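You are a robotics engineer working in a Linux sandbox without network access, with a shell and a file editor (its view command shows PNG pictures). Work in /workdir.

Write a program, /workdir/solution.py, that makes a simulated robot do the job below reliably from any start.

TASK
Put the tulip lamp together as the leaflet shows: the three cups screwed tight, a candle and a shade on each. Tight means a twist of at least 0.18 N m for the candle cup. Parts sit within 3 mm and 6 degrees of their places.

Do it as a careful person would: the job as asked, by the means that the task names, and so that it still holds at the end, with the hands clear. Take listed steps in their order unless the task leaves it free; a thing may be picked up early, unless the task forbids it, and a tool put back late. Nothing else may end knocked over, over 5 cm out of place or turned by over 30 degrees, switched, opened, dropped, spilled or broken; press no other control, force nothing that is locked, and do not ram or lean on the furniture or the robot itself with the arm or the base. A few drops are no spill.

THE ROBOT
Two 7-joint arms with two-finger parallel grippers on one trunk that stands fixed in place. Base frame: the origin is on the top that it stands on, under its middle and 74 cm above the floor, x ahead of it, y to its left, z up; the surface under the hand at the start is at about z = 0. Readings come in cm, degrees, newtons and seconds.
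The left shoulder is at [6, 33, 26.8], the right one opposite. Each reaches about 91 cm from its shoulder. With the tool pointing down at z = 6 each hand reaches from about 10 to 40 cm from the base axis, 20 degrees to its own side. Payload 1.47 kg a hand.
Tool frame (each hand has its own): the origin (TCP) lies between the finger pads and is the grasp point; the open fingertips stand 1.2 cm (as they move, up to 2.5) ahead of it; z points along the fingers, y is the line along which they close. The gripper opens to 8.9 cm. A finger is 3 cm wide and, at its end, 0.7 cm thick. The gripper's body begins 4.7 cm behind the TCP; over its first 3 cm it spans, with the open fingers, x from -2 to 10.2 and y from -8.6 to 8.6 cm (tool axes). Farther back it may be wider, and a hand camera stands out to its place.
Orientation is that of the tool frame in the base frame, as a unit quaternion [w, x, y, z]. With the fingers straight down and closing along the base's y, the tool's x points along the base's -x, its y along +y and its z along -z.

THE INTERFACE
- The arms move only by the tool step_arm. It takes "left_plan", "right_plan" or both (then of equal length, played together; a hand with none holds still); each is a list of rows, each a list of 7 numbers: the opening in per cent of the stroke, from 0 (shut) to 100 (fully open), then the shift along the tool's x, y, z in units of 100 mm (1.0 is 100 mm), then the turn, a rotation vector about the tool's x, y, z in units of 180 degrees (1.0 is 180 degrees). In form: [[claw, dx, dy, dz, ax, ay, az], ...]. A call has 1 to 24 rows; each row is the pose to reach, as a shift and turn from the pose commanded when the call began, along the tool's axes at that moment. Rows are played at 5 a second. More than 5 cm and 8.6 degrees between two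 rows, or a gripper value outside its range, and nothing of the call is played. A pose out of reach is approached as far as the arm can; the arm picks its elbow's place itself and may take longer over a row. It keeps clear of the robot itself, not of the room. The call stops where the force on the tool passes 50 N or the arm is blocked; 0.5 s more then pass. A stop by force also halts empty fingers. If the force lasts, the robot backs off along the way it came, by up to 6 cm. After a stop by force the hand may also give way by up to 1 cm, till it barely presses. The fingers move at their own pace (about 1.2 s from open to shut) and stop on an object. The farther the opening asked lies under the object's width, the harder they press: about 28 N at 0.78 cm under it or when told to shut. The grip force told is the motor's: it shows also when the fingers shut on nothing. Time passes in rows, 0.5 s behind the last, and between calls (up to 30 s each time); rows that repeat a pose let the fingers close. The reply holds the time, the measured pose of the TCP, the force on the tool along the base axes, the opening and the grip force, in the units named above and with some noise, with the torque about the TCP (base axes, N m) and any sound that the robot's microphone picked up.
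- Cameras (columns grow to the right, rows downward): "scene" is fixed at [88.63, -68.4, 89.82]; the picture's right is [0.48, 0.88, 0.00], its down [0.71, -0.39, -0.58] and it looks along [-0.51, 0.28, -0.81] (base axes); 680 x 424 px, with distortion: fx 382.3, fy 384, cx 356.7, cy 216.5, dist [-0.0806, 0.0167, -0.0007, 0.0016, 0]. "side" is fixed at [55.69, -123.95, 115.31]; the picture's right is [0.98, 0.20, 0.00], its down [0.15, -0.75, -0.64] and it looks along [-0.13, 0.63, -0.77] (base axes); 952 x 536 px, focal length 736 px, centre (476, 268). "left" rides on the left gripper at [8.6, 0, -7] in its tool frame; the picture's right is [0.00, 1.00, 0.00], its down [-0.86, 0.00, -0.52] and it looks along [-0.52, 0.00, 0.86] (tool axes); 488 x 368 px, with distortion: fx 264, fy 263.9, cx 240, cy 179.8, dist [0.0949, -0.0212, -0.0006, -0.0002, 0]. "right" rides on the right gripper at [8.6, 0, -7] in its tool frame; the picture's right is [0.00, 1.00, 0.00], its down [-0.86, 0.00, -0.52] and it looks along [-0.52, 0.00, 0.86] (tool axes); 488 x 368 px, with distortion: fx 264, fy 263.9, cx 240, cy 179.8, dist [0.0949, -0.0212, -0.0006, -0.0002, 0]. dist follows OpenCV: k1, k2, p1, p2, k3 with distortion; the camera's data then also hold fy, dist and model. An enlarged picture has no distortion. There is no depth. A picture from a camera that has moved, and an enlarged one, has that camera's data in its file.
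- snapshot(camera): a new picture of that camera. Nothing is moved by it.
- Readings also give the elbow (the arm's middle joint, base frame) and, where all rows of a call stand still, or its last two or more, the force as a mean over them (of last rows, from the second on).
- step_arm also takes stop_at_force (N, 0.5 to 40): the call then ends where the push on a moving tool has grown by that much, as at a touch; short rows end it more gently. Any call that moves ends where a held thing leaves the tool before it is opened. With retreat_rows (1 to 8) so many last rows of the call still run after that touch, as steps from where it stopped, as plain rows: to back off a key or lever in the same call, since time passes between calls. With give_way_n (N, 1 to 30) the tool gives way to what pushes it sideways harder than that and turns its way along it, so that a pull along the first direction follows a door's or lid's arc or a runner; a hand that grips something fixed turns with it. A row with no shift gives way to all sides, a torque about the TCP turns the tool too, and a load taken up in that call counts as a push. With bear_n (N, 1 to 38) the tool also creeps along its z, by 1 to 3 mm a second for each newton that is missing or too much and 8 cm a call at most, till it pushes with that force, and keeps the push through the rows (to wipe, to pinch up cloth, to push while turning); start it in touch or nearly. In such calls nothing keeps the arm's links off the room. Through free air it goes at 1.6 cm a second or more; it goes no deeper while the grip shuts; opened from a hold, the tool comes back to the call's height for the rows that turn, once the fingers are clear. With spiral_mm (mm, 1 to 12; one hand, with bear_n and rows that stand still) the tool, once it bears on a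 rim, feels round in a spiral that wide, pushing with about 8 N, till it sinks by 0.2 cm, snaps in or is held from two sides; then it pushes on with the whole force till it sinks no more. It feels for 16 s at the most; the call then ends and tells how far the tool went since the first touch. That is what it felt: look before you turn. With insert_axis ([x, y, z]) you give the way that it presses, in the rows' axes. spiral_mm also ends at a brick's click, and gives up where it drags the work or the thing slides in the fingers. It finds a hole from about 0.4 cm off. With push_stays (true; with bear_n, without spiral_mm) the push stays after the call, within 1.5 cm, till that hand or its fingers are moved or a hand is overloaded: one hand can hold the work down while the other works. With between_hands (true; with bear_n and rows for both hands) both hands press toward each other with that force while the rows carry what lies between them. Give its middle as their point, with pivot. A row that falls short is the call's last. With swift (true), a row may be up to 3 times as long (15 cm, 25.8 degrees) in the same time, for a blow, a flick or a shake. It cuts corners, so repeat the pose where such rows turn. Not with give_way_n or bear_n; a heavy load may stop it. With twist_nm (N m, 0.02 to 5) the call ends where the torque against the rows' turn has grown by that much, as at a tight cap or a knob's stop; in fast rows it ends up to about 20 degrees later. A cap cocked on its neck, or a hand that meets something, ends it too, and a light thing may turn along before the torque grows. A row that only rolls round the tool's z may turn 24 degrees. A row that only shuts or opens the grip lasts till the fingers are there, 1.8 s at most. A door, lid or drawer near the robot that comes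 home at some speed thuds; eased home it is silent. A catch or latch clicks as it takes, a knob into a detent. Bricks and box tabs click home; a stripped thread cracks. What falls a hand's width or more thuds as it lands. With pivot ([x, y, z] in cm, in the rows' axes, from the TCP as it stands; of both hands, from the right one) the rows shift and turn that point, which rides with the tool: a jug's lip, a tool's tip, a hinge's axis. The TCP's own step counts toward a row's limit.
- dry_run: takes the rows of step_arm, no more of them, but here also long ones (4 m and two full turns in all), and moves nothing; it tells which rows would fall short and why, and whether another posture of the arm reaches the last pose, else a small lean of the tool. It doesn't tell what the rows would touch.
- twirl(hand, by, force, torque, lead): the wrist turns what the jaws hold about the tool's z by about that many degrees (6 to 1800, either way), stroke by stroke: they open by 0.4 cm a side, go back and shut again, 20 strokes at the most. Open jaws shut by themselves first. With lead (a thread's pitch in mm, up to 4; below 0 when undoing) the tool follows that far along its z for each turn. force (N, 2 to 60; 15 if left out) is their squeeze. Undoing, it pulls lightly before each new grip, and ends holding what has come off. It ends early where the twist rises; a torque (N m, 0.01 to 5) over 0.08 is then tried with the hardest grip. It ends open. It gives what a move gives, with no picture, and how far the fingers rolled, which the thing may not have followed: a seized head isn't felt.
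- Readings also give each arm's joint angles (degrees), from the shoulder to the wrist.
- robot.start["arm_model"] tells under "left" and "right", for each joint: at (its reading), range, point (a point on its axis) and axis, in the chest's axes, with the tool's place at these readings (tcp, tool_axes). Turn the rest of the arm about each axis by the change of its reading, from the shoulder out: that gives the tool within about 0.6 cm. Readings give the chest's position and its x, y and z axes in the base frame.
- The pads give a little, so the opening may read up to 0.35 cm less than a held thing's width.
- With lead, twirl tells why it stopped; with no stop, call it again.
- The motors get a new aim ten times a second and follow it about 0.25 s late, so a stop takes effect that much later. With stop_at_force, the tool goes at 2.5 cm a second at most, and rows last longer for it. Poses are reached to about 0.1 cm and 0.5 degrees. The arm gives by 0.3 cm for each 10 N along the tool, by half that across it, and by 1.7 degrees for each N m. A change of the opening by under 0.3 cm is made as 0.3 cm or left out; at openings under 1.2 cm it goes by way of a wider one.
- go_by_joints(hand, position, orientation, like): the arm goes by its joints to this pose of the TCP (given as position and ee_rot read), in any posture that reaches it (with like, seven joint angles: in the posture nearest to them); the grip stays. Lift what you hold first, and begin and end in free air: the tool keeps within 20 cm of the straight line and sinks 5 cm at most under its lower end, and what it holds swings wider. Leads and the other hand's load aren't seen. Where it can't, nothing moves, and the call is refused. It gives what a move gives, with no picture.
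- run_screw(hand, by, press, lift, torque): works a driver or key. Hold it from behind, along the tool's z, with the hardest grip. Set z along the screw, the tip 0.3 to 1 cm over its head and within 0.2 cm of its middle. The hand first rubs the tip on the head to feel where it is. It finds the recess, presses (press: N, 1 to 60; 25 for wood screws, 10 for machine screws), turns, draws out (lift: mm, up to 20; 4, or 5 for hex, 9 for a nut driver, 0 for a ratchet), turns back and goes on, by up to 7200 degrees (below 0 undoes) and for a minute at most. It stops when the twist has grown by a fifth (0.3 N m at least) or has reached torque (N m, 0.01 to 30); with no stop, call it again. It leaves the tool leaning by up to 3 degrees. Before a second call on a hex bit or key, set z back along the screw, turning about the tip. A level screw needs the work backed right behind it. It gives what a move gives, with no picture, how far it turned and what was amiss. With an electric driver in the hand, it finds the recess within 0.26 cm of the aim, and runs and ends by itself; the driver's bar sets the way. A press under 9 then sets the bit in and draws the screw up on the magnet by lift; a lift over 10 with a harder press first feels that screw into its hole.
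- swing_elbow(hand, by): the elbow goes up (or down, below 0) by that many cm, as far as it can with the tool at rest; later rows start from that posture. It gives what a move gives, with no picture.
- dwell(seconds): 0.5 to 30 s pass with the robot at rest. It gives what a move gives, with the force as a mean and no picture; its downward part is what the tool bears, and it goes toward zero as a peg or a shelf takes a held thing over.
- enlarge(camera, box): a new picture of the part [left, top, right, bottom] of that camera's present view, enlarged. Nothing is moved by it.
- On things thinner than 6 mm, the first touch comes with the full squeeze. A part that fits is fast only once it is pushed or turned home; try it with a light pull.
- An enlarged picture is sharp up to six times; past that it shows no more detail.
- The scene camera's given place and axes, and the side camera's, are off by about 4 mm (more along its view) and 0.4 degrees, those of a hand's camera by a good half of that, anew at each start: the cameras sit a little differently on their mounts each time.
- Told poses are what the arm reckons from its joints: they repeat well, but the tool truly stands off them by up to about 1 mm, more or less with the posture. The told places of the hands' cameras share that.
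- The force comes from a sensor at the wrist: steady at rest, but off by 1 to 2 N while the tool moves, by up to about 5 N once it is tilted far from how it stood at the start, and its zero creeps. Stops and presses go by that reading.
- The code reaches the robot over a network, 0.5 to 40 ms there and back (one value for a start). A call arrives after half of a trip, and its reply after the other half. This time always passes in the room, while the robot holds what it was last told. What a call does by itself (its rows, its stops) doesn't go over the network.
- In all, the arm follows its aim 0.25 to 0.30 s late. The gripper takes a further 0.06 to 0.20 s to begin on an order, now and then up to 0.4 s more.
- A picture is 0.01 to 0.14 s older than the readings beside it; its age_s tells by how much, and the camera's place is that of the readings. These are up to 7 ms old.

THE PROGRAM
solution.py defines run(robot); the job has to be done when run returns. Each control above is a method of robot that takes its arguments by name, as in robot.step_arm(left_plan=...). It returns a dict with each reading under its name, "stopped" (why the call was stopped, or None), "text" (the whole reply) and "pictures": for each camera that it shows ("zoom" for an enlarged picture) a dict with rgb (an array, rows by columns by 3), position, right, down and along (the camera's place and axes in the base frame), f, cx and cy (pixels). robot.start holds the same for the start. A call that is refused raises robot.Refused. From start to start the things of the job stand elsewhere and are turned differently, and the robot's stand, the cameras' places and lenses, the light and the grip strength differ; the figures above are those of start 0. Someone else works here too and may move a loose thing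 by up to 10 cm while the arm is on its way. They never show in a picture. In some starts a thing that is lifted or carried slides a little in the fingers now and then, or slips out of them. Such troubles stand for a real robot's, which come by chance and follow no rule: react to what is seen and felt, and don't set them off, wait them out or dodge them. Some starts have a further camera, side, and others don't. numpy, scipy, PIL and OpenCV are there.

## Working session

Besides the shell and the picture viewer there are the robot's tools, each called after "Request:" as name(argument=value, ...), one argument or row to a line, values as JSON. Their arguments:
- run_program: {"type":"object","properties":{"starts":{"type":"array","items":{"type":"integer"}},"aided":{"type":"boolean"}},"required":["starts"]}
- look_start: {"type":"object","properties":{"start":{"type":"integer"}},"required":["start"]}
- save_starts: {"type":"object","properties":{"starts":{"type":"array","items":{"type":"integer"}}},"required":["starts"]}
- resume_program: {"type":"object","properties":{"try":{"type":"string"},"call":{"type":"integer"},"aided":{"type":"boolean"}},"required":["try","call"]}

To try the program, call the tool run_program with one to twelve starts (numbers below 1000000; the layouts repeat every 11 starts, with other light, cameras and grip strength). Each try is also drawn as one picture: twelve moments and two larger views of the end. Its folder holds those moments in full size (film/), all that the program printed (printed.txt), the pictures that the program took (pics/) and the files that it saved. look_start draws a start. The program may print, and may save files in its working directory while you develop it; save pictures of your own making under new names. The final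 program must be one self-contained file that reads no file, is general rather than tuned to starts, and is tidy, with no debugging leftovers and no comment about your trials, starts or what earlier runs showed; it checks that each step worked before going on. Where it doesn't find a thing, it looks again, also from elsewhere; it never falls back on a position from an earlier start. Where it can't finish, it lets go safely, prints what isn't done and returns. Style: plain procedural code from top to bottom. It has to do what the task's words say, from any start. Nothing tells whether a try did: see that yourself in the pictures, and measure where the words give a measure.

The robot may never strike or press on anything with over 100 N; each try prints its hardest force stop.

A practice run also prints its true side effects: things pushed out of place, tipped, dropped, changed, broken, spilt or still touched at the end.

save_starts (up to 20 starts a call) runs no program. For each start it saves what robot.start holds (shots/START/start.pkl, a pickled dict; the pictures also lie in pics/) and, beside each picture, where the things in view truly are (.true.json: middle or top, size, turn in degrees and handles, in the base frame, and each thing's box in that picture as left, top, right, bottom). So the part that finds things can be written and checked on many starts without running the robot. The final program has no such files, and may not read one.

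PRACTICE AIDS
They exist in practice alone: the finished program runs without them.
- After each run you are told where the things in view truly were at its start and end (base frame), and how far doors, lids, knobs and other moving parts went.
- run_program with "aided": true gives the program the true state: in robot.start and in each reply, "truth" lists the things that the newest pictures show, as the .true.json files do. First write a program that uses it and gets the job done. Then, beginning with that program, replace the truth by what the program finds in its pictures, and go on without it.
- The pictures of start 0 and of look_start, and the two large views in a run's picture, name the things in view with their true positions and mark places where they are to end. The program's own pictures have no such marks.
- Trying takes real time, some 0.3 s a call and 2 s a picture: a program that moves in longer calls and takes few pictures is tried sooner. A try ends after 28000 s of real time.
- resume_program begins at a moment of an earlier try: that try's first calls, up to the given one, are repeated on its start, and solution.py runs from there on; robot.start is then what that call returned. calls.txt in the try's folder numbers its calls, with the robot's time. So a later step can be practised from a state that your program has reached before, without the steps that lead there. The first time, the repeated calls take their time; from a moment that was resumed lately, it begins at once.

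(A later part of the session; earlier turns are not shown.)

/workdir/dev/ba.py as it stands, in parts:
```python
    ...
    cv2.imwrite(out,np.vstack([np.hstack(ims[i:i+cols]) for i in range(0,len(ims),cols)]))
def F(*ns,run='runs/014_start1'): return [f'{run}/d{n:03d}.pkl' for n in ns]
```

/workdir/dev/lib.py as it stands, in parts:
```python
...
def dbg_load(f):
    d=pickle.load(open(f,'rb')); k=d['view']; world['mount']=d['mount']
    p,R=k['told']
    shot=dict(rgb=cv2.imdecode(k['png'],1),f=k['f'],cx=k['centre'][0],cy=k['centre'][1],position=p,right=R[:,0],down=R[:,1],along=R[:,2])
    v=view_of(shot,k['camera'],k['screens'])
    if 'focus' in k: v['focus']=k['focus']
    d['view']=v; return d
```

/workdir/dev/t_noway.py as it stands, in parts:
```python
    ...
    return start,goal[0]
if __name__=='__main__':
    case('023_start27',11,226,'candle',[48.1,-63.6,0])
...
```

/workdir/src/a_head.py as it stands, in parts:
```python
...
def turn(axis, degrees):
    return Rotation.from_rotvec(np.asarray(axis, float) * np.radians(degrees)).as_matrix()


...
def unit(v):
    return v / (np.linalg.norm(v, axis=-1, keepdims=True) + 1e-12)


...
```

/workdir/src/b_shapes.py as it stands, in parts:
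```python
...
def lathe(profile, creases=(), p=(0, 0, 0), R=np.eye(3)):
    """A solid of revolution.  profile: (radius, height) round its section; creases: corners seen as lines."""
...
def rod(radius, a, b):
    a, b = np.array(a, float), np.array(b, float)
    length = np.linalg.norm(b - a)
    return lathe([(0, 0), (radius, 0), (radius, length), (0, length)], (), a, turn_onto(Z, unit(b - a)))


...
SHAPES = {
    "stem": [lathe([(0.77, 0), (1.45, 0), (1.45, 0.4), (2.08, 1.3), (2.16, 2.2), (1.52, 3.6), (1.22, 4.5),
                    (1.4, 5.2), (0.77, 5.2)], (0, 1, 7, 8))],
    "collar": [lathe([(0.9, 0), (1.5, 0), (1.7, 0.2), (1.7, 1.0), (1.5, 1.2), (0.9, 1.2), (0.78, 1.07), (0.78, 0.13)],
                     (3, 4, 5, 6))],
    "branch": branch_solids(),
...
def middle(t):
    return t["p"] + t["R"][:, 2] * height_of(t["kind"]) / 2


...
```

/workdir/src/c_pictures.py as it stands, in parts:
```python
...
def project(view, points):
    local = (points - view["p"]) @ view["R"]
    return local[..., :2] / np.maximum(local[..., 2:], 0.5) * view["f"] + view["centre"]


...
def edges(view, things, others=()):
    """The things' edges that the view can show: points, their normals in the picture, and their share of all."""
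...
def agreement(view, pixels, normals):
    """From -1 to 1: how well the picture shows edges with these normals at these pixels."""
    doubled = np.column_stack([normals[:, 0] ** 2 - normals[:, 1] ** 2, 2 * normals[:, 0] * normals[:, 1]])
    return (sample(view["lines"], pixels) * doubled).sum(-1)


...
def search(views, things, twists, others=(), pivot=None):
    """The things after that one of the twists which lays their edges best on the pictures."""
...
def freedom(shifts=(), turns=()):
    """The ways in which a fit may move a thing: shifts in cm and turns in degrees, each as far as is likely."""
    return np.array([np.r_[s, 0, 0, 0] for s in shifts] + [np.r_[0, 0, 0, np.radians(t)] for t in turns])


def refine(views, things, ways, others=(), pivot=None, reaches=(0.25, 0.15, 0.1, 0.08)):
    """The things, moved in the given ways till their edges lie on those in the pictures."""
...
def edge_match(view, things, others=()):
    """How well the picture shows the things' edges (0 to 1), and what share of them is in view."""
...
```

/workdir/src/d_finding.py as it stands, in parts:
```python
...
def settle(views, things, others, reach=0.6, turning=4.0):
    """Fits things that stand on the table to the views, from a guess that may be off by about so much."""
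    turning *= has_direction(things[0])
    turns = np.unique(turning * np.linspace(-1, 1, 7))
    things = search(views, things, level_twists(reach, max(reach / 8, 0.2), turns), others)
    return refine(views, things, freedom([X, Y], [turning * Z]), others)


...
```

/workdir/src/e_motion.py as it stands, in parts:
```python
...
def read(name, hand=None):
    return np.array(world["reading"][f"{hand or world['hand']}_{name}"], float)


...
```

```bash
cd /workdir; awk '$1>1458 && $1<1700' runs/023_start31/log.txt | cut -c1-200 | head -60; cat dev/show.py dev/raw.py
```

```text
 1458.8    [176] track foot 0.78 [-0.01 -0.02  0.  ] 136.3
 1458.8    [177] seat candle 0.94 [-0.02 -0.04  0.06] 0.1
 1458.8  the candle is on post -1
 1458.8  taking the candle at [ 56.4 -26.7   1. ] lean -30
 1466.7    [178] confirm candle 0.87 1.0 [-0.01  0.02  0.  ] tilt 90
 1466.7    [179] rival candle 0.96 tilt 90
 1466.7  taking the candle at [ 56.9 -26.8   1. ] lean -24
 1474.1    [180] confirm candle 0.86 1.0 [-0.26  0.02  0.  ] tilt 90
 1478.1    [181] confirm candle 0.84 1.0 [-0.04 -0.    0.  ] tilt 90
 1491.4    [182] held candle 0.87 0.86 [-2.42 -0.    3.42] (array([-2.39, -0.03,  3.39]), array([ 0.1, -0.4,  0. ])) (array([-2.3 , -0.06,  3.3 ]), array([ 0.7,  0. , -0. ]))
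 1499.8  taking the candle at [ 63.1 -51.6   3.5] lean 0
 1509.4    [183] confirm candle 0.78 1.0 [ 0.07 -0.03  0.  ] tilt 0
 1514.0    [184] confirm candle 0.73 1.0 [-0.06  0.04  0.  ] tilt 0
 1517.3  STAGE drop straight
 1524.2  taking the candle at [ 62.9 -51.8   3.5] lean 0
 1530.6    [185] confirm candle 0.78 1.0 [ 0.07 -0.03  0.  ] tilt 0
 1535.8    [186] confirm candle 0.69 1.0 [0.1  0.02 0.  ] tilt 0
 1544.6    [187] held candle 0.81 0.84 [0.05 0.01 6.45] (array([0.15, 0.  , 6.44]), array([-0.1,  1.1,  0. ])) (array([ 0.4 , -0.  ,  5.86]), array([ 0.2, -3.9, -0. ]))
 1544.6    [188] lamp foot 0.84 [ 0.06 -0.04  0.  ] 136.2
 1548.2    [189] lower  False short 2.33 [ 0.3 -0.5  0.7] [ 29.37 -22.15  13.88]
 1550.3    [190] bear  None short 2.24 [-1.7  1.   6. ] [ 29.36 -22.04  13.79]
 1551.3    [191] lower  False short 2.23 [ 0.2 -0.7  0.8] [ 29.36 -22.03  13.78]
 1553.4    [192] bear  None short 1.96 [0.8 1.5 1.1] [ 29.27 -22.    13.51]
 1555.6    [193] lower  False short 2.39 [ 0.1 -0.5  0.6] [ 29.48 -22.16  13.94]
 1557.8    [194] bear  None short 2.32 [-2.5 -0.5  7.1] [ 29.41 -22.1   13.87]
 1560.0    [195] lower  False short 2.29 [ 0.3 -0.5  0.6] [ 29.41 -22.07  13.84]
 1562.2    [196] bear  None short 2.04 [0.9 0.4 0.8] [ 29.25 -22.03  13.59]
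 1565.6    [197] lower  False short 1.56 [-0.1 -0.2  0.1] [ 29.29 -21.95  13.11]
 1567.8    [198] bear  None short 1.04 [ 0.8 -1.1  4.5] [ 29.27 -21.94  12.59]
 1568.7    [199] lower  False short 1.05 [ 0.5 -0.6  1.1] [ 29.24 -21.95  12.6 ]
 1570.9    [200] bear  None short 1.04 [ 1.7 -0.3  3.8] [ 29.25 -21.95  12.59]
 1572.9    [201] lower  False short 1.04 [ 0.7 -0.8  0.8] [ 29.22 -21.94  12.59]
 1575.0    [202] bear  None short 1.03 [ 0.7 -2.3  6.2] [ 29.24 -21.9   12.58]
 1577.0    [203] lower  False short 1.05 [ 0.7 -1.3  0.8] [ 29.28 -21.89  12.6 ]
 1579.2    [204] bear  None short 1.04 [ 1.1 -2.5  4.5] [ 29.3  -21.86  12.59]
 1581.2    [205] lower  False short 1.05 [ 1.7 -1.3  0.9] [ 29.2  -21.92  12.6 ]
 1583.4    [206] bear  None short 1.05 [ 1.1 -2.9  6.4] [ 29.22 -21.9   12.6 ]
 1585.4    [207] lower  False short 1.04 [ 3.  -1.6  0.9] [ 29.19 -21.9   12.59]
 1587.6    [208] bear  None short 1.02 [ 1.4 -2.3  6.5] [ 29.2  -21.89  12.57]
 1589.6    [209] lower  False short 1.04 [ 1.2 -0.2  1. ] [ 29.14 -21.96  12.59]
 1591.8    [210] bear  None short 1.04 [ 0.9 -1.6  6.2] [ 29.13 -21.97  12.59]
 1593.7    [211] lower  False short 1.04 [-0.4 -0.3  0.8] [ 29.21 -21.96  12.59]
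 1595.9    [212] bear  None short 1.04 [ 0.1 -2.2  6.3] [ 29.22 -21.94  12.59]
 1597.8    [213] lower  False short 1.04 [-2.4  0.5  1.2] [ 29.24 -21.95  12.59]
 1600.0    [214] bear  None short 1.03 [-2.3  1.5  7. ] [ 29.25 -21.92  12.58]
 1602.0    [215] lower  False short 1.1 [ 0.2 -1.1  0.6] [ 29.25 -21.88  12.65]
 1604.1    [216] bear  None short 1.03 [-0.2 -2.4  6.1] [ 29.26 -21.89  12.58]
 1606.1    [217] lower  False short 1.04 [ 0.2 -3.9  1.6] [ 29.24 -21.86  12.59]
 1608.3    [218] bear  None short 1.03 [ 0.4 -3.3  6.5] [ 29.25 -21.86  12.58]
 1610.2    [219] lower  False short 1.11 [ 1.6 -1.8 -0.1] [ 29.17 -21.81  12.66]
 1612.4    [220] bear  None short 1.05 [ 1.4 -0.7  3.6] [ 29.2  -21.79  12.6 ]
 1614.5    [221] lower  False short 1.03 [ 2.7 -2.   1.1] [ 29.13 -21.84  12.58]
 1616.6    [222] bear  None short 1.02 [ 1.7 -1.1  5.8] [ 29.15 -21.84  12.57]
 1618.7    [223] lower  False short 1.04 [ 3.8 -1.3  0. ] [ 29.09 -21.85  12.59]
 1620.9    [224] bear  None short 1.04 [ 1.6 -0.2  5.9] [ 29.09 -21.85  12.59]
 1622.9    [225] lower  False short 1.04 [2.  2.  0.6] [ 28.97 -21.98  12.59]
 1625.1    [226] bear  None short 1.03 [0.  0.8 5.3] [ 28.99 -21.98  12.58]
 1627.0    [227] lower  False short 1.05 [-2.1  0.7  2.4] [ 28.93 -22.06  12.6 ]
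 1629.2    [228] bear  None short 1.03 [-1.2 -0.4  5.9] [ 28.95 -22.05  12.58]
 1631.2    [229] lower  False short 1.06 [-1.8  0.7  0.6] [ 29.04 -22.14  12.61]
import sys; sys.path.insert(0,'dev')
from lib import *
run=sys.argv[1]; cols=int(sys.argv[2]); sc=float(sys.argv[3]); ims=[]
for n in sys.argv[4:]:
    d=dbg_load(f'{run}/d{int(n):03d}.pkl'); v=d['view']
    im=cv2.resize(v['rgb'][:,:,::-1],None,fx=sc,fy=sc,interpolation=cv2.INTER_CUBIC)
    for u,w in (project(v,edges(v,d['things'],d['others'])[0])+.5)*sc-.5: cv2.circle(im,(int(round(u)),int(round(w))),1 if sc>1.2 else 0,(0,255,0),-1)
    cv2.putText(im,n+d['tag'],(4,16),0,.5,(0,255,255),1); ims.append(im)
while len(ims)%cols: ims.append(ims[0]*0)
cv2.imwrite('pics/e.png',np.vstack([np.hstack(ims[i:i+cols]) for i in range(0,len(ims),cols)]))
import sys; sys.path.insert(0,'dev')
from lib import *
run=sys.argv[1]; cols=int(sys.argv[2]); sc=float(sys.argv[3]); ims=[]
for n in sys.argv[4:]:
    d=pickle.load(open(f'{run}/d{int(n):03d}.pkl','rb')); im=cv2.imdecode(d['view']['png'],1)[:,:,::-1].copy()
    im=cv2.resize(im,None,fx=sc,fy=sc,interpolation=cv2.INTER_CUBIC)
    cv2.putText(im,n+d['tag'],(4,16),0,.5,(0,255,255),1); ims.append(im)
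while len(ims)%cols: ims.append(ims[0]*0)
cv2.imwrite('pics/e.png',np.vstack([np.hstack(ims[i:i+cols]) for i in range(0,len(ims),cols)]))
```

```bash
cd /workdir; python dev/raw.py /workdir/runs/023_start31 3 0.8 178 179 180 183 184 187; ls pics/e.png
```

```text
pics/e.png
```

View /workdir/pics/e.png

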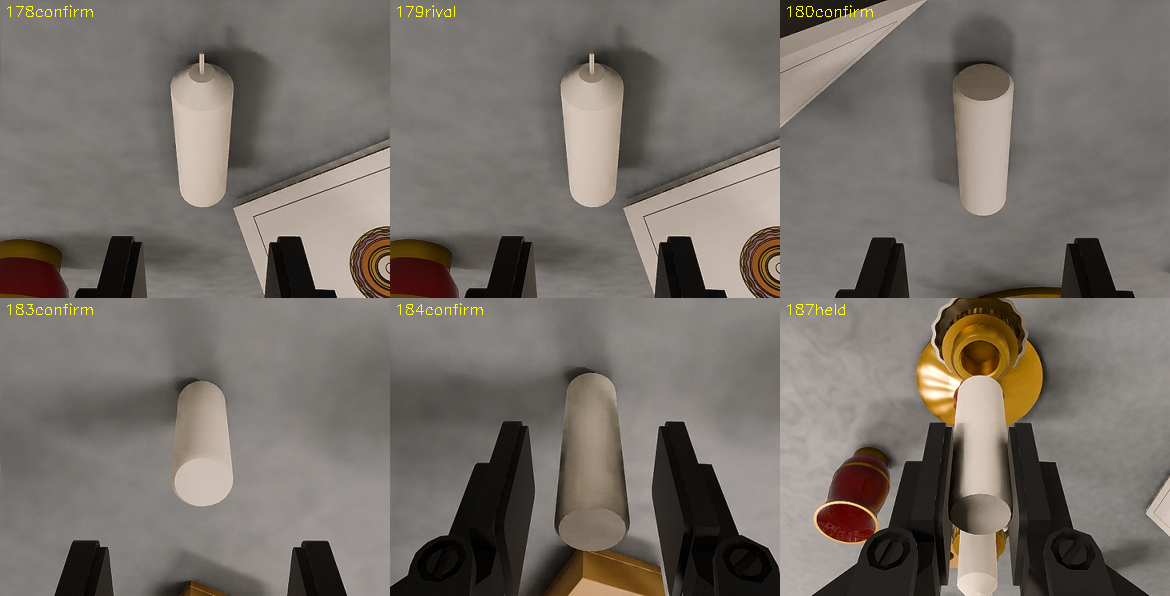

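```bash
cd /workdir; python dev/show.py /workdir/runs/023_start31 3 1.3 178 179 180 183 184 177; python - <<'EOF'
import cv2
im=cv2.imread('/workdir/pics/e.png'); h=im.shape[0]//2; w=im.shape[1]//3
cv2.imwrite('/workdir/pics/e.png',cv2.resize(cv2.vconcat([cv2.hconcat([im[r*h:(r+1)*h,c*w+w//4:c*w+3*w//4] for c in range(3)]) for r in range(2)]),None,fx=1.1,fy=1.1))
EOF
```

```text
(no output)
```

View /workdir/pics/e.png

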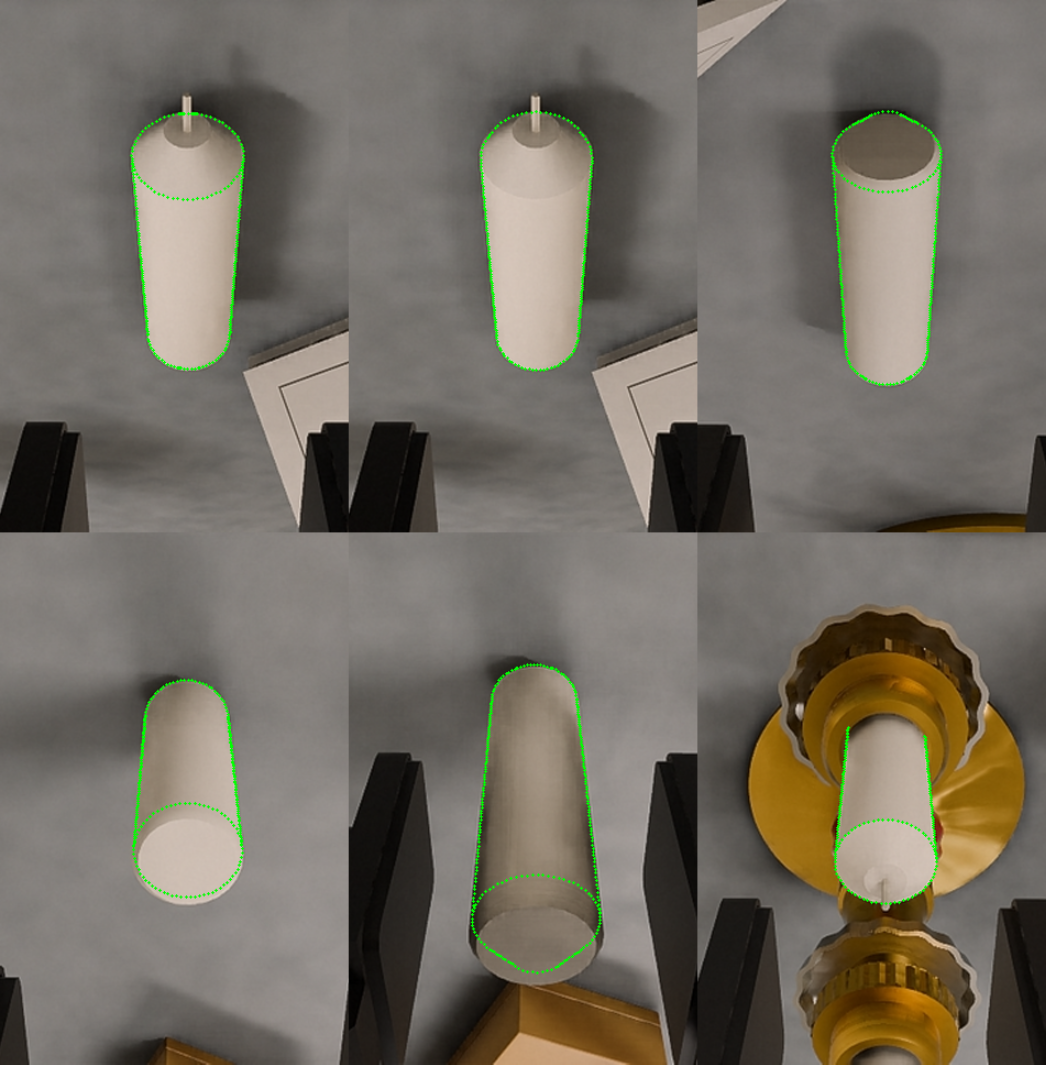

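```bash
cd /workdir/dev; cat > t_candle.py <<'EOF'
from lib import *
import lib, itertools
def model(rb=0.85,hb=0.15,hs=6.4,rt=0.4,wr=0.08,wl=0.7,cre=(1,3,4),r=0.97):
    S=[lathe([(0,0),(rb,0),(r,hb),(r,hs),(rt,7.0),(0,7.0)],cre)]
    if wl: S+=[rod(wr,(0,0,7),(0,0,7+wl))]
    return S
def flip(t):
    return dict(t,p=t['p']+7*t['R'][:,2],R=t['R']@turn(X,180))
if __name__=='__main__':
    run='/workdir/runs/023_start31'
    data=[]
    for n,fl in ((178,0),(180,1),(181,1),(183,1),(184,1),(177,0)):
        d=dbg_load(f'{run}/d{n:03d}.pkl'); t=d['things'][0]
        data.append((d['view'],flip(t) if fl else t,d['others']))
    def score(**k):
        SHAPES['candle']=model(**k); out=[]
        for v,t,o in data:
            t=refine([v],[t],freedom([X*.3,Y*.3,Z*.03],[2*Z]),o)[0]
            P,N,_=edges(v,[t],o); out.append(agreement(v,project(v,P),N).mean())
        return np.round(out,3)
    for key,vals in dict(rb=(.78,.81,.84,.87,.9),hb=(.1,.15,.2,.3),hs=(6.2,6.3,6.4,6.5),rt=(.32,.36,.4,.44),wr=(.05,.07,.09),wl=(.4,.5,.6,.7,.8,.9),r=(.93,.95,.97,.99)).items():
        for v in vals:
            s=score(**{key:v}); print(key,v,s,s.mean().round(3))
EOF
python t_candle.py
```

```text
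rb 0.78 [0.857 0.702 0.717 0.756 0.835 0.781] 0.775
rb 0.81 [0.857 0.682 0.718 0.854 0.909 0.781] 0.8
rb 0.84 [0.857 0.676 0.712 0.881 0.921 0.781] 0.805
rb 0.87 [0.857 0.677 0.821 0.896 0.891 0.781] 0.82
rb 0.9 [0.858 0.699 0.726 0.89  0.823 0.781] 0.796
hb 0.1 [0.857 0.686 0.748 0.885 0.92  0.78 ] 0.813
hb 0.15 [0.857 0.68  0.719 0.891 0.922 0.781] 0.808
hb 0.2 [0.855 0.673 0.881 0.889 0.915 0.777] 0.832
hb 0.3 [0.846 0.662 0.873 0.88  0.909 0.78 ] 0.825
hs 6.2 [0.834 0.655 0.704 0.875 0.885 0.783] 0.789
hs 6.3 [0.83  0.664 0.756 0.884 0.922 0.79 ] 0.808
hs 6.4 [0.857 0.68  0.719 0.891 0.922 0.781] 0.808
hs 6.5 [0.807 0.761 0.717 0.891 0.925 0.725] 0.804
rt 0.32 [0.841 0.68  0.719 0.891 0.922 0.746] 0.8
rt 0.36 [0.869 0.68  0.719 0.891 0.922 0.77 ] 0.808
rt 0.4 [0.857 0.68  0.719 0.891 0.922 0.781] 0.808
rt 0.44 [0.852 0.68  0.719 0.891 0.922 0.75 ] 0.802
wr 0.05 [0.857 0.68  0.719 0.891 0.922 0.805] 0.812
wr 0.07 [0.857 0.68  0.719 0.891 0.922 0.784] 0.809
wr 0.09 [0.844 0.68  0.719 0.891 0.922 0.792] 0.808
wl 0.4 [0.842 0.687 0.718 0.888 0.924 0.78 ] 0.807
wl 0.5 [0.84  0.687 0.718 0.888 0.922 0.792] 0.808
wl 0.6 [0.843 0.684 0.713 0.888 0.922 0.772] 0.804
wl 0.7 [0.857 0.68  0.719 0.891 0.922 0.781] 0.808
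wl 0.8 [0.847 0.675 0.729 0.891 0.921 0.789] 0.809
wl 0.9 [0.833 0.67  0.728 0.891 0.921 0.766] 0.802
r 0.93 [0.844 0.643 0.768 0.789 0.851 0.759] 0.776
r 0.95 [0.88  0.67  0.853 0.864 0.901 0.795] 0.827
r 0.97 [0.857 0.68  0.719 0.891 0.922 0.781] 0.808
r 0.99 [0.867 0.682 0.727 0.879 0.931 0.751] 0.806
```

```bash
cd /workdir/dev; cat > t_candle2.py <<'EOF'
from t_candle import *
import re
SHAPES['candle']=model(rb=.85,hb=.18,hs=6.38,rt=.38,wr=.06,wl=.7,r=.96)
ims=[]
for log in sorted(glob.glob('/workdir/runs/02[0-3]_*/log.txt')):
    run=os.path.dirname(log); L=open(log).read().splitlines(); up=0
    for i,l in enumerate(L):
        m=re.search(r'\[(\d+)\] confirm candle (\S+).*tilt (\d+)',l)
        if not m or 'taking' not in L[i-1] or float(m[2])<0.45: continue
        if m[3]=='0':
            up+=1
            if up>1 and float(m[2])>0.8: continue
        if not os.path.exists(f'{run}/d{int(m[1]):03d}.pkl'): continue
        d=dbg_load(f'{run}/d{int(m[1]):03d}.pkl'); t=d['things'][0]; v=d['view']; o=d['others']
        a=settle([v],[t],o,0.8)[0]; b=settle([v],[flip(t)],o,1.0,15)[0]
        ma,mb=edge_match(v,[a],o)[0],edge_match(v,[b],o)[0]
        facing=unit(v['p']-middle(t))@t['R'][:,2]
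        print(len(ims),os.path.basename(run),m[1],'tilt',m[3],'old',m[2],'%.2f %.2f  diff %.2f facing %.2f'%(ma,mb,ma-mb,facing), '<<<' if ma-mb<0.07 else '')
        best=a if ma>mb else b
        im=v['rgb'][:,:,::-1].copy(); c=project(v,middle(best)).astype(int); tip=project(v,best['p']+8.5*best['R'][:,2]).astype(int)
        cv2.circle(im,tuple(int(x) for x in tip),5,(0,255,0),-1)
        im=cv2.copyMakeBorder(im,150,150,150,150,0)[c[1]:c[1]+300,c[0]:c[0]+300]; im=cv2.resize(im,(150,150),interpolation=cv2.INTER_AREA)
        cv2.putText(im,str(len(ims)),(2,12),0,.45,(0,255,255),1); ims.append(im)
while len(ims)%10: ims.append(ims[0]*0)
cv2.imwrite('/workdir/pics/e.png',np.vstack([np.hstack(ims[i:i+10]) for i in range(0,len(ims),10)]))
EOF
python t_candle2.py
```

```text
0 022_start23 147 tilt 0 old 0.92 0.87 0.84  diff 0.03 facing 0.90 <<<
1 022_start24 159 tilt 0 old 0.94 0.86 0.86  diff 0.00 facing 0.90 <<<
2 022_start24 170 tilt 90 old 0.93 0.91 0.77  diff 0.14 facing 0.67 
3 022_start24 182 tilt 90 old 0.9 0.88 0.78  diff 0.10 facing 0.15 
4 022_start24 186 tilt 90 old 0.92 0.91 0.75  diff 0.16 facing 0.64 
5 022_start26 169 tilt 0 old 0.87 0.83 0.79  diff 0.04 facing 0.90 <<<
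6 022_start26 180 tilt 90 old 0.93 0.92 0.79  diff 0.13 facing 0.65 
7 022_start27 149 tilt 0 old 0.95 0.89 0.85  diff 0.04 facing 0.91 <<<
8 022_start28 163 tilt 0 old 0.89 0.83 0.80  diff 0.02 facing 0.90 <<<
9 022_start29 147 tilt 0 old 0.96 0.91 0.87  diff 0.04 facing 0.90 <<<
10 022_start29 156 tilt 90 old 0.92 0.91 0.84  diff 0.07 facing 0.65 <<<
11 022_start29 162 tilt 90 old 0.91 0.89 0.77  diff 0.12 facing 0.65 
12 022_start29 173 tilt 90 old 0.91 0.87 0.90  diff -0.03 facing -0.86 <<<
13 022_start29 177 tilt 90 old 0.87 0.72 0.94  diff -0.23 facing 0.65 <<<
14 022_start29 179 tilt 90 old 0.92 0.92 0.80  diff 0.11 facing 0.65 
15 023_start12 168 tilt 0 old 0.93 0.88 0.84  diff 0.04 facing 0.90 <<<
16 023_start12 190 tilt 90 old 0.92 0.91 0.83  diff 0.08 facing 0.76 
17 023_start13 160 tilt 0 old 0.95 0.89 0.87  diff 0.02 facing 0.90 <<<
18 023_start13 179 tilt 90 old 0.92 0.90 0.79  diff 0.11 facing 0.75 
19 023_start13 190 tilt 90 old 0.93 0.92 0.90  diff 0.02 facing 0.75 <<<
20 023_start13 200 tilt 90 old 0.94 0.93 0.90  diff 0.03 facing 0.75 <<<
21 023_start22 171 tilt 0 old 0.97 0.92 0.87  diff 0.05 facing 0.90 <<<
22 023_start22 192 tilt 90 old 0.95 0.91 0.73  diff 0.18 facing -0.48 
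23 023_start22 196 tilt 90 old 0.91 0.90 0.83  diff 0.07 facing 0.76 
24 023_start22 198 tilt 90 old 0.86 0.75 0.92  diff -0.17 facing 0.48 <<<
25 023_start22 201 tilt 90 old 0.91 0.76 0.96  diff -0.19 facing 0.75 <<<
26 023_start22 203 tilt 90 old 0.97 0.93 0.66  diff 0.27 facing -0.48 
27 023_start22 206 tilt 90 old 0.91 0.91 0.80  diff 0.11 facing 0.76 
28 023_start22 212 tilt 90 old 0.95 0.93 0.89  diff 0.03 facing 0.76 <<<
29 023_start26 145 tilt 0 old 0.87 0.83 0.79  diff 0.04 facing 0.90 <<<
30 023_start26 175 tilt 90 old 0.9 0.90 0.81  diff 0.08 facing 0.75 
31 023_start27 192 tilt 0 old 0.94 0.88 0.84  diff 0.04 facing 0.90 <<<
32 023_start27 203 tilt 90 old 0.91 0.90 0.81  diff 0.09 facing 0.75 
33 023_start27 214 tilt 90 old 0.9 0.75 0.85  diff -0.10 facing -0.46 <<<
34 023_start27 218 tilt 90 old 0.87 0.74 0.95  diff -0.22 facing 0.75 <<<
35 023_start27 220 tilt 90 old 0.87 0.86 0.77  diff 0.10 facing 0.47 
36 023_start27 223 tilt 90 old 0.9 0.90 0.80  diff 0.10 facing 0.75 
37 023_start30 164 tilt 0 old 0.91 0.85 0.82  diff 0.03 facing 0.91 <<<
38 023_start30 173 tilt 0 old 0.77 0.75 0.49  diff 0.27 facing 0.46 
39 023_start30 185 tilt 90 old 0.92 0.91 0.85  diff 0.06 facing 0.76 <<<
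40 023_start31 157 tilt 0 old 0.96 0.91 0.88  diff 0.03 facing 0.90 <<<
41 023_start31 178 tilt 90 old 0.87 0.91 0.80  diff 0.11 facing 0.81 
42 023_start31 180 tilt 90 old 0.86 0.71 0.93  diff -0.21 facing 0.75 <<<
43 023_start31 183 tilt 0 old 0.78 0.63 0.91  diff -0.28 facing 0.90 <<<
44 023_start31 185 tilt 0 old 0.78 0.63 0.91  diff -0.28 facing 0.90 <<<
45 023_start31 362 tilt 0 old 0.79 0.71 0.95  diff -0.25 facing 0.90 <<<
46 023_start31 480 tilt 0 old 0.79 0.70 0.95  diff -0.25 facing 0.90 <<<
47 023_start31 560 tilt 0 old 0.58 0.51 0.54  diff -0.03 facing 0.92 <<<
48 023_start31 562 tilt 90 old 0.96 0.92 0.70  diff 0.22 facing -0.47 
49 023_start31 565 tilt 90 old 0.91 0.91 0.83  diff 0.08 facing 0.75 
50 023_start32 160 tilt 0 old 0.92 0.87 0.83  diff 0.04 facing 0.90 <<<
51 023_start32 188 tilt 90 old 0.93 0.92 0.91  diff 0.01 facing 0.75 <<<
52 023_start32 198 tilt 90 old 0.94 0.92 0.91  diff 0.01 facing 0.75 <<<
53 023_start37 168 tilt 0 old 0.88 0.83 0.79  diff 0.04 facing 0.89 <<<
54 023_start37 186 tilt 90 old 0.94 0.93 0.79  diff 0.14 facing 0.76 
55 023_start37 197 tilt 90 old 0.95 0.92 0.77  diff 0.15 facing 0.48 
56 023_start37 201 tilt 90 old 0.9 0.91 0.88  diff 0.04 facing 0.75 <<<
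57 023_start37 207 tilt 90 old 0.94 0.92 0.87  diff 0.06 facing 0.76 <<<
```

View /workdir/pics/e.png

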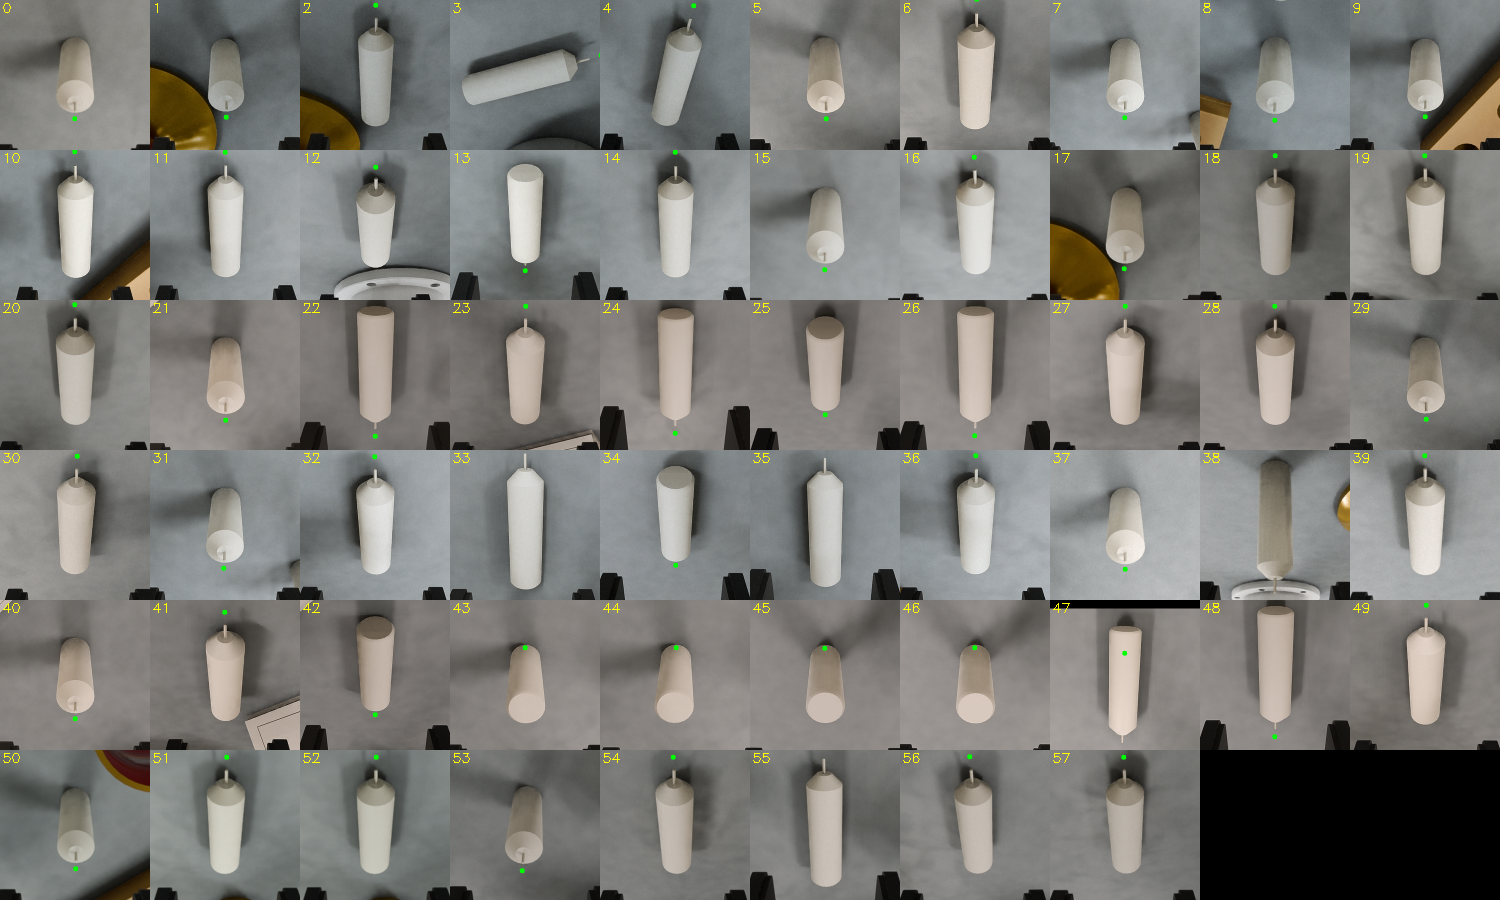

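```bash
cd /workdir; awk '$1>300 && $1<415' runs/023_start27/log.txt | cut -c1-220 | head -70
```

```text
  302.6    [34] held collar 0.89 0.91 [0.1  0.   2.68] (array([ 0.34, -0.  ,  2.73]), array([0.1, 1.9, 0. ])) (array([0.07, 0.01, 3.01]), array([0.4, 0.1, 0. ]))
  302.6    [35] lamp foot 0.9 [-0.03  0.01  0.  ] 136.0
  309.5    [36] lower  False short 4.26 [ 4.6 -2.7 -1.7] [ 35.72 -28.22  11.49]
  311.7    [37] bear  None short 2.11 [ 1.5 -0.9 -1.5] [ 35.73 -28.24   9.34]
  314.5    [38] lower  False short 0.67 [ 0.7 -1.  -1. ] [ 35.76 -28.23   7.9 ]
  316.6    [39] bear  None short 0.31 [-1.2 -1.2  6. ] [ 35.76 -28.19   7.54]
  317.8    [40] lower  False short 0.31 [ 1.6 -0.8 -0.5] [ 35.74 -28.19   7.54]
  319.9    [41] bear  None short 0.31 [-0.3 -0.4  6.1] [ 35.76 -28.2    7.54]
  322.2    [42] lower  False short 0.29 [-0.2 -0.9 -0.1] [ 35.75 -28.21   7.52]
  324.4    [43] bear  None short 0.28 [-1.9 -1.2  5.9] [ 35.82 -28.2    7.51]
  326.7    [44] lower  False short 0.31 [-0.4 -1.1  0.1] [ 35.76 -28.19   7.54]
  328.9    [45] bear  None short 0.3 [-0.8 -0.5  3.5] [ 35.78 -28.19   7.53]
  331.3    [46] lower  False short 0.26 [ 3.  -3.1 -1.4] [ 35.78 -28.18   7.49]
  333.5    [47] bear  None short 0.26 [-0.5 -0.3  4. ] [ 35.78 -28.18   7.49]
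  336.0    [48] lower  False short 0.3 [ 3.4 -2.8 -1.8] [ 35.72 -28.23   7.53]
  338.2    [49] bear  None short 0.29 [-1.3 -0.5  6.2] [ 35.73 -28.23   7.52]
  340.6    [50] lower  False short 0.28 [ 2.7  0.2 -1.3] [ 35.74 -28.26   7.51]
  342.7    [51] bear  None short 0.27 [-1.  -0.7  6.5] [ 35.74 -28.23   7.5 ]
  345.2    [52] lower  False short 0.29 [ 0.5 -0.6  0.2] [ 35.73 -28.24   7.52]
  347.3    [53] bear  None short 0.28 [-1.4 -0.2  6.2] [ 35.74 -28.24   7.51]
  349.7    [54] lower  False short 0.29 [-1.6 -0.7 -0.7] [ 35.85 -28.23   7.52]
  351.8    [55] bear  None short 0.26 [-1.7  0.5  7. ] [ 35.86 -28.25   7.49]
  354.0    [56] lower  False short 0.29 [-0.7 -1.2 -0.2] [ 35.79 -28.17   7.52]
  356.1    [57] bear  None short 0.28 [-2.2 -0.6  5.9] [ 35.81 -28.18   7.51]
  358.3    [58] lower  False short 0.32 [ 0.9 -4.2 -2.3] [ 35.76 -28.16   7.55]
  360.5    [59] bear  None short 0.27 [-1.4 -0.5  5.4] [ 35.81 -28.17   7.5 ]
  362.9    [60] lower  False short 0.27 [ 2.  -3.5 -1.6] [ 35.73 -28.12   7.5 ]
  365.1    [61] bear  None short 0.25 [-0.2 -0.2  4.7] [ 35.74 -28.13   7.48]
  367.4    [62] lower  False short 0.28 [ 3.1 -3.  -1.7] [ 35.64 -28.14   7.51]
  369.6    [63] bear  None short 0.26 [-0.9  0.3  7.3] [ 35.65 -28.14   7.49]
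  372.1    [64] lower  False short 0.25 [ 2.9  0.2 -1.4] [ 35.63 -28.18   7.48]
  374.2    [65] bear  None short 0.25 [0.2 0.5 5.2] [ 35.63 -28.16   7.48]
  376.9    [66] lower  False short 0.26 [ 2.5  0.5 -1.8] [ 35.61 -28.22   7.49]
  379.0    [67] bear  None short 0.24 [-0.3  0.2  5.2] [ 35.63 -28.24   7.47]
  381.5    [68] lower  False short 0.25 [ 1.1  3.4 -0.9] [ 35.63 -28.24   7.48]
  383.7    [69] bear  None short 0.24 [-1.2  0.   5.8] [ 35.67 -28.24   7.47]
  386.1    [70] lower  False short 0.25 [-0.7  2.5  0.3] [ 35.68 -28.27   7.48]
  388.3    [71] bear  None short 0.24 [-1.5 -0.2  6.2] [ 35.67 -28.27   7.47]
  390.4    [72] lower  False short 0.25 [-3.1  1.7  2.1] [ 35.72 -28.24   7.48]
  392.5    [73] bear  None short 0.25 [-2.2 -0.5  6.4] [ 35.74 -28.21   7.48]
  392.5  the collar did not go down
  396.5    [74] held collar 0.89 0.9 [ 0.34 -0.    2.73] (array([0.26, 0.01, 2.8 ]), array([-0. ,  1.1, -0. ])) (array([0.11, 0.  , 2.96]), array([-0.,  0.,  0.]))
  396.5    [75] lamp foot 0.91 [-0.13  0.01  0.  ] 136.0
  406.2    [76] lower  True short 0.19 [-0.5 -0.6  1.8] [ 35.6  -28.1    7.42]
  408.4    [77] bear  None short 0.17 [-1.6 -0.2  6.5] [ 35.62 -28.09   7.4 ]
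  412.7    [78] track foot 0.85 [0.04 0.05 0.  ] 136.0
  412.7    [79] seat collar 0.92 [-0.04  0.03  0.07] 0.3
  412.7  the collar is on post 0
  412.7  taking the branch at [ 57.2 -30.1   1.7] lean 0
```

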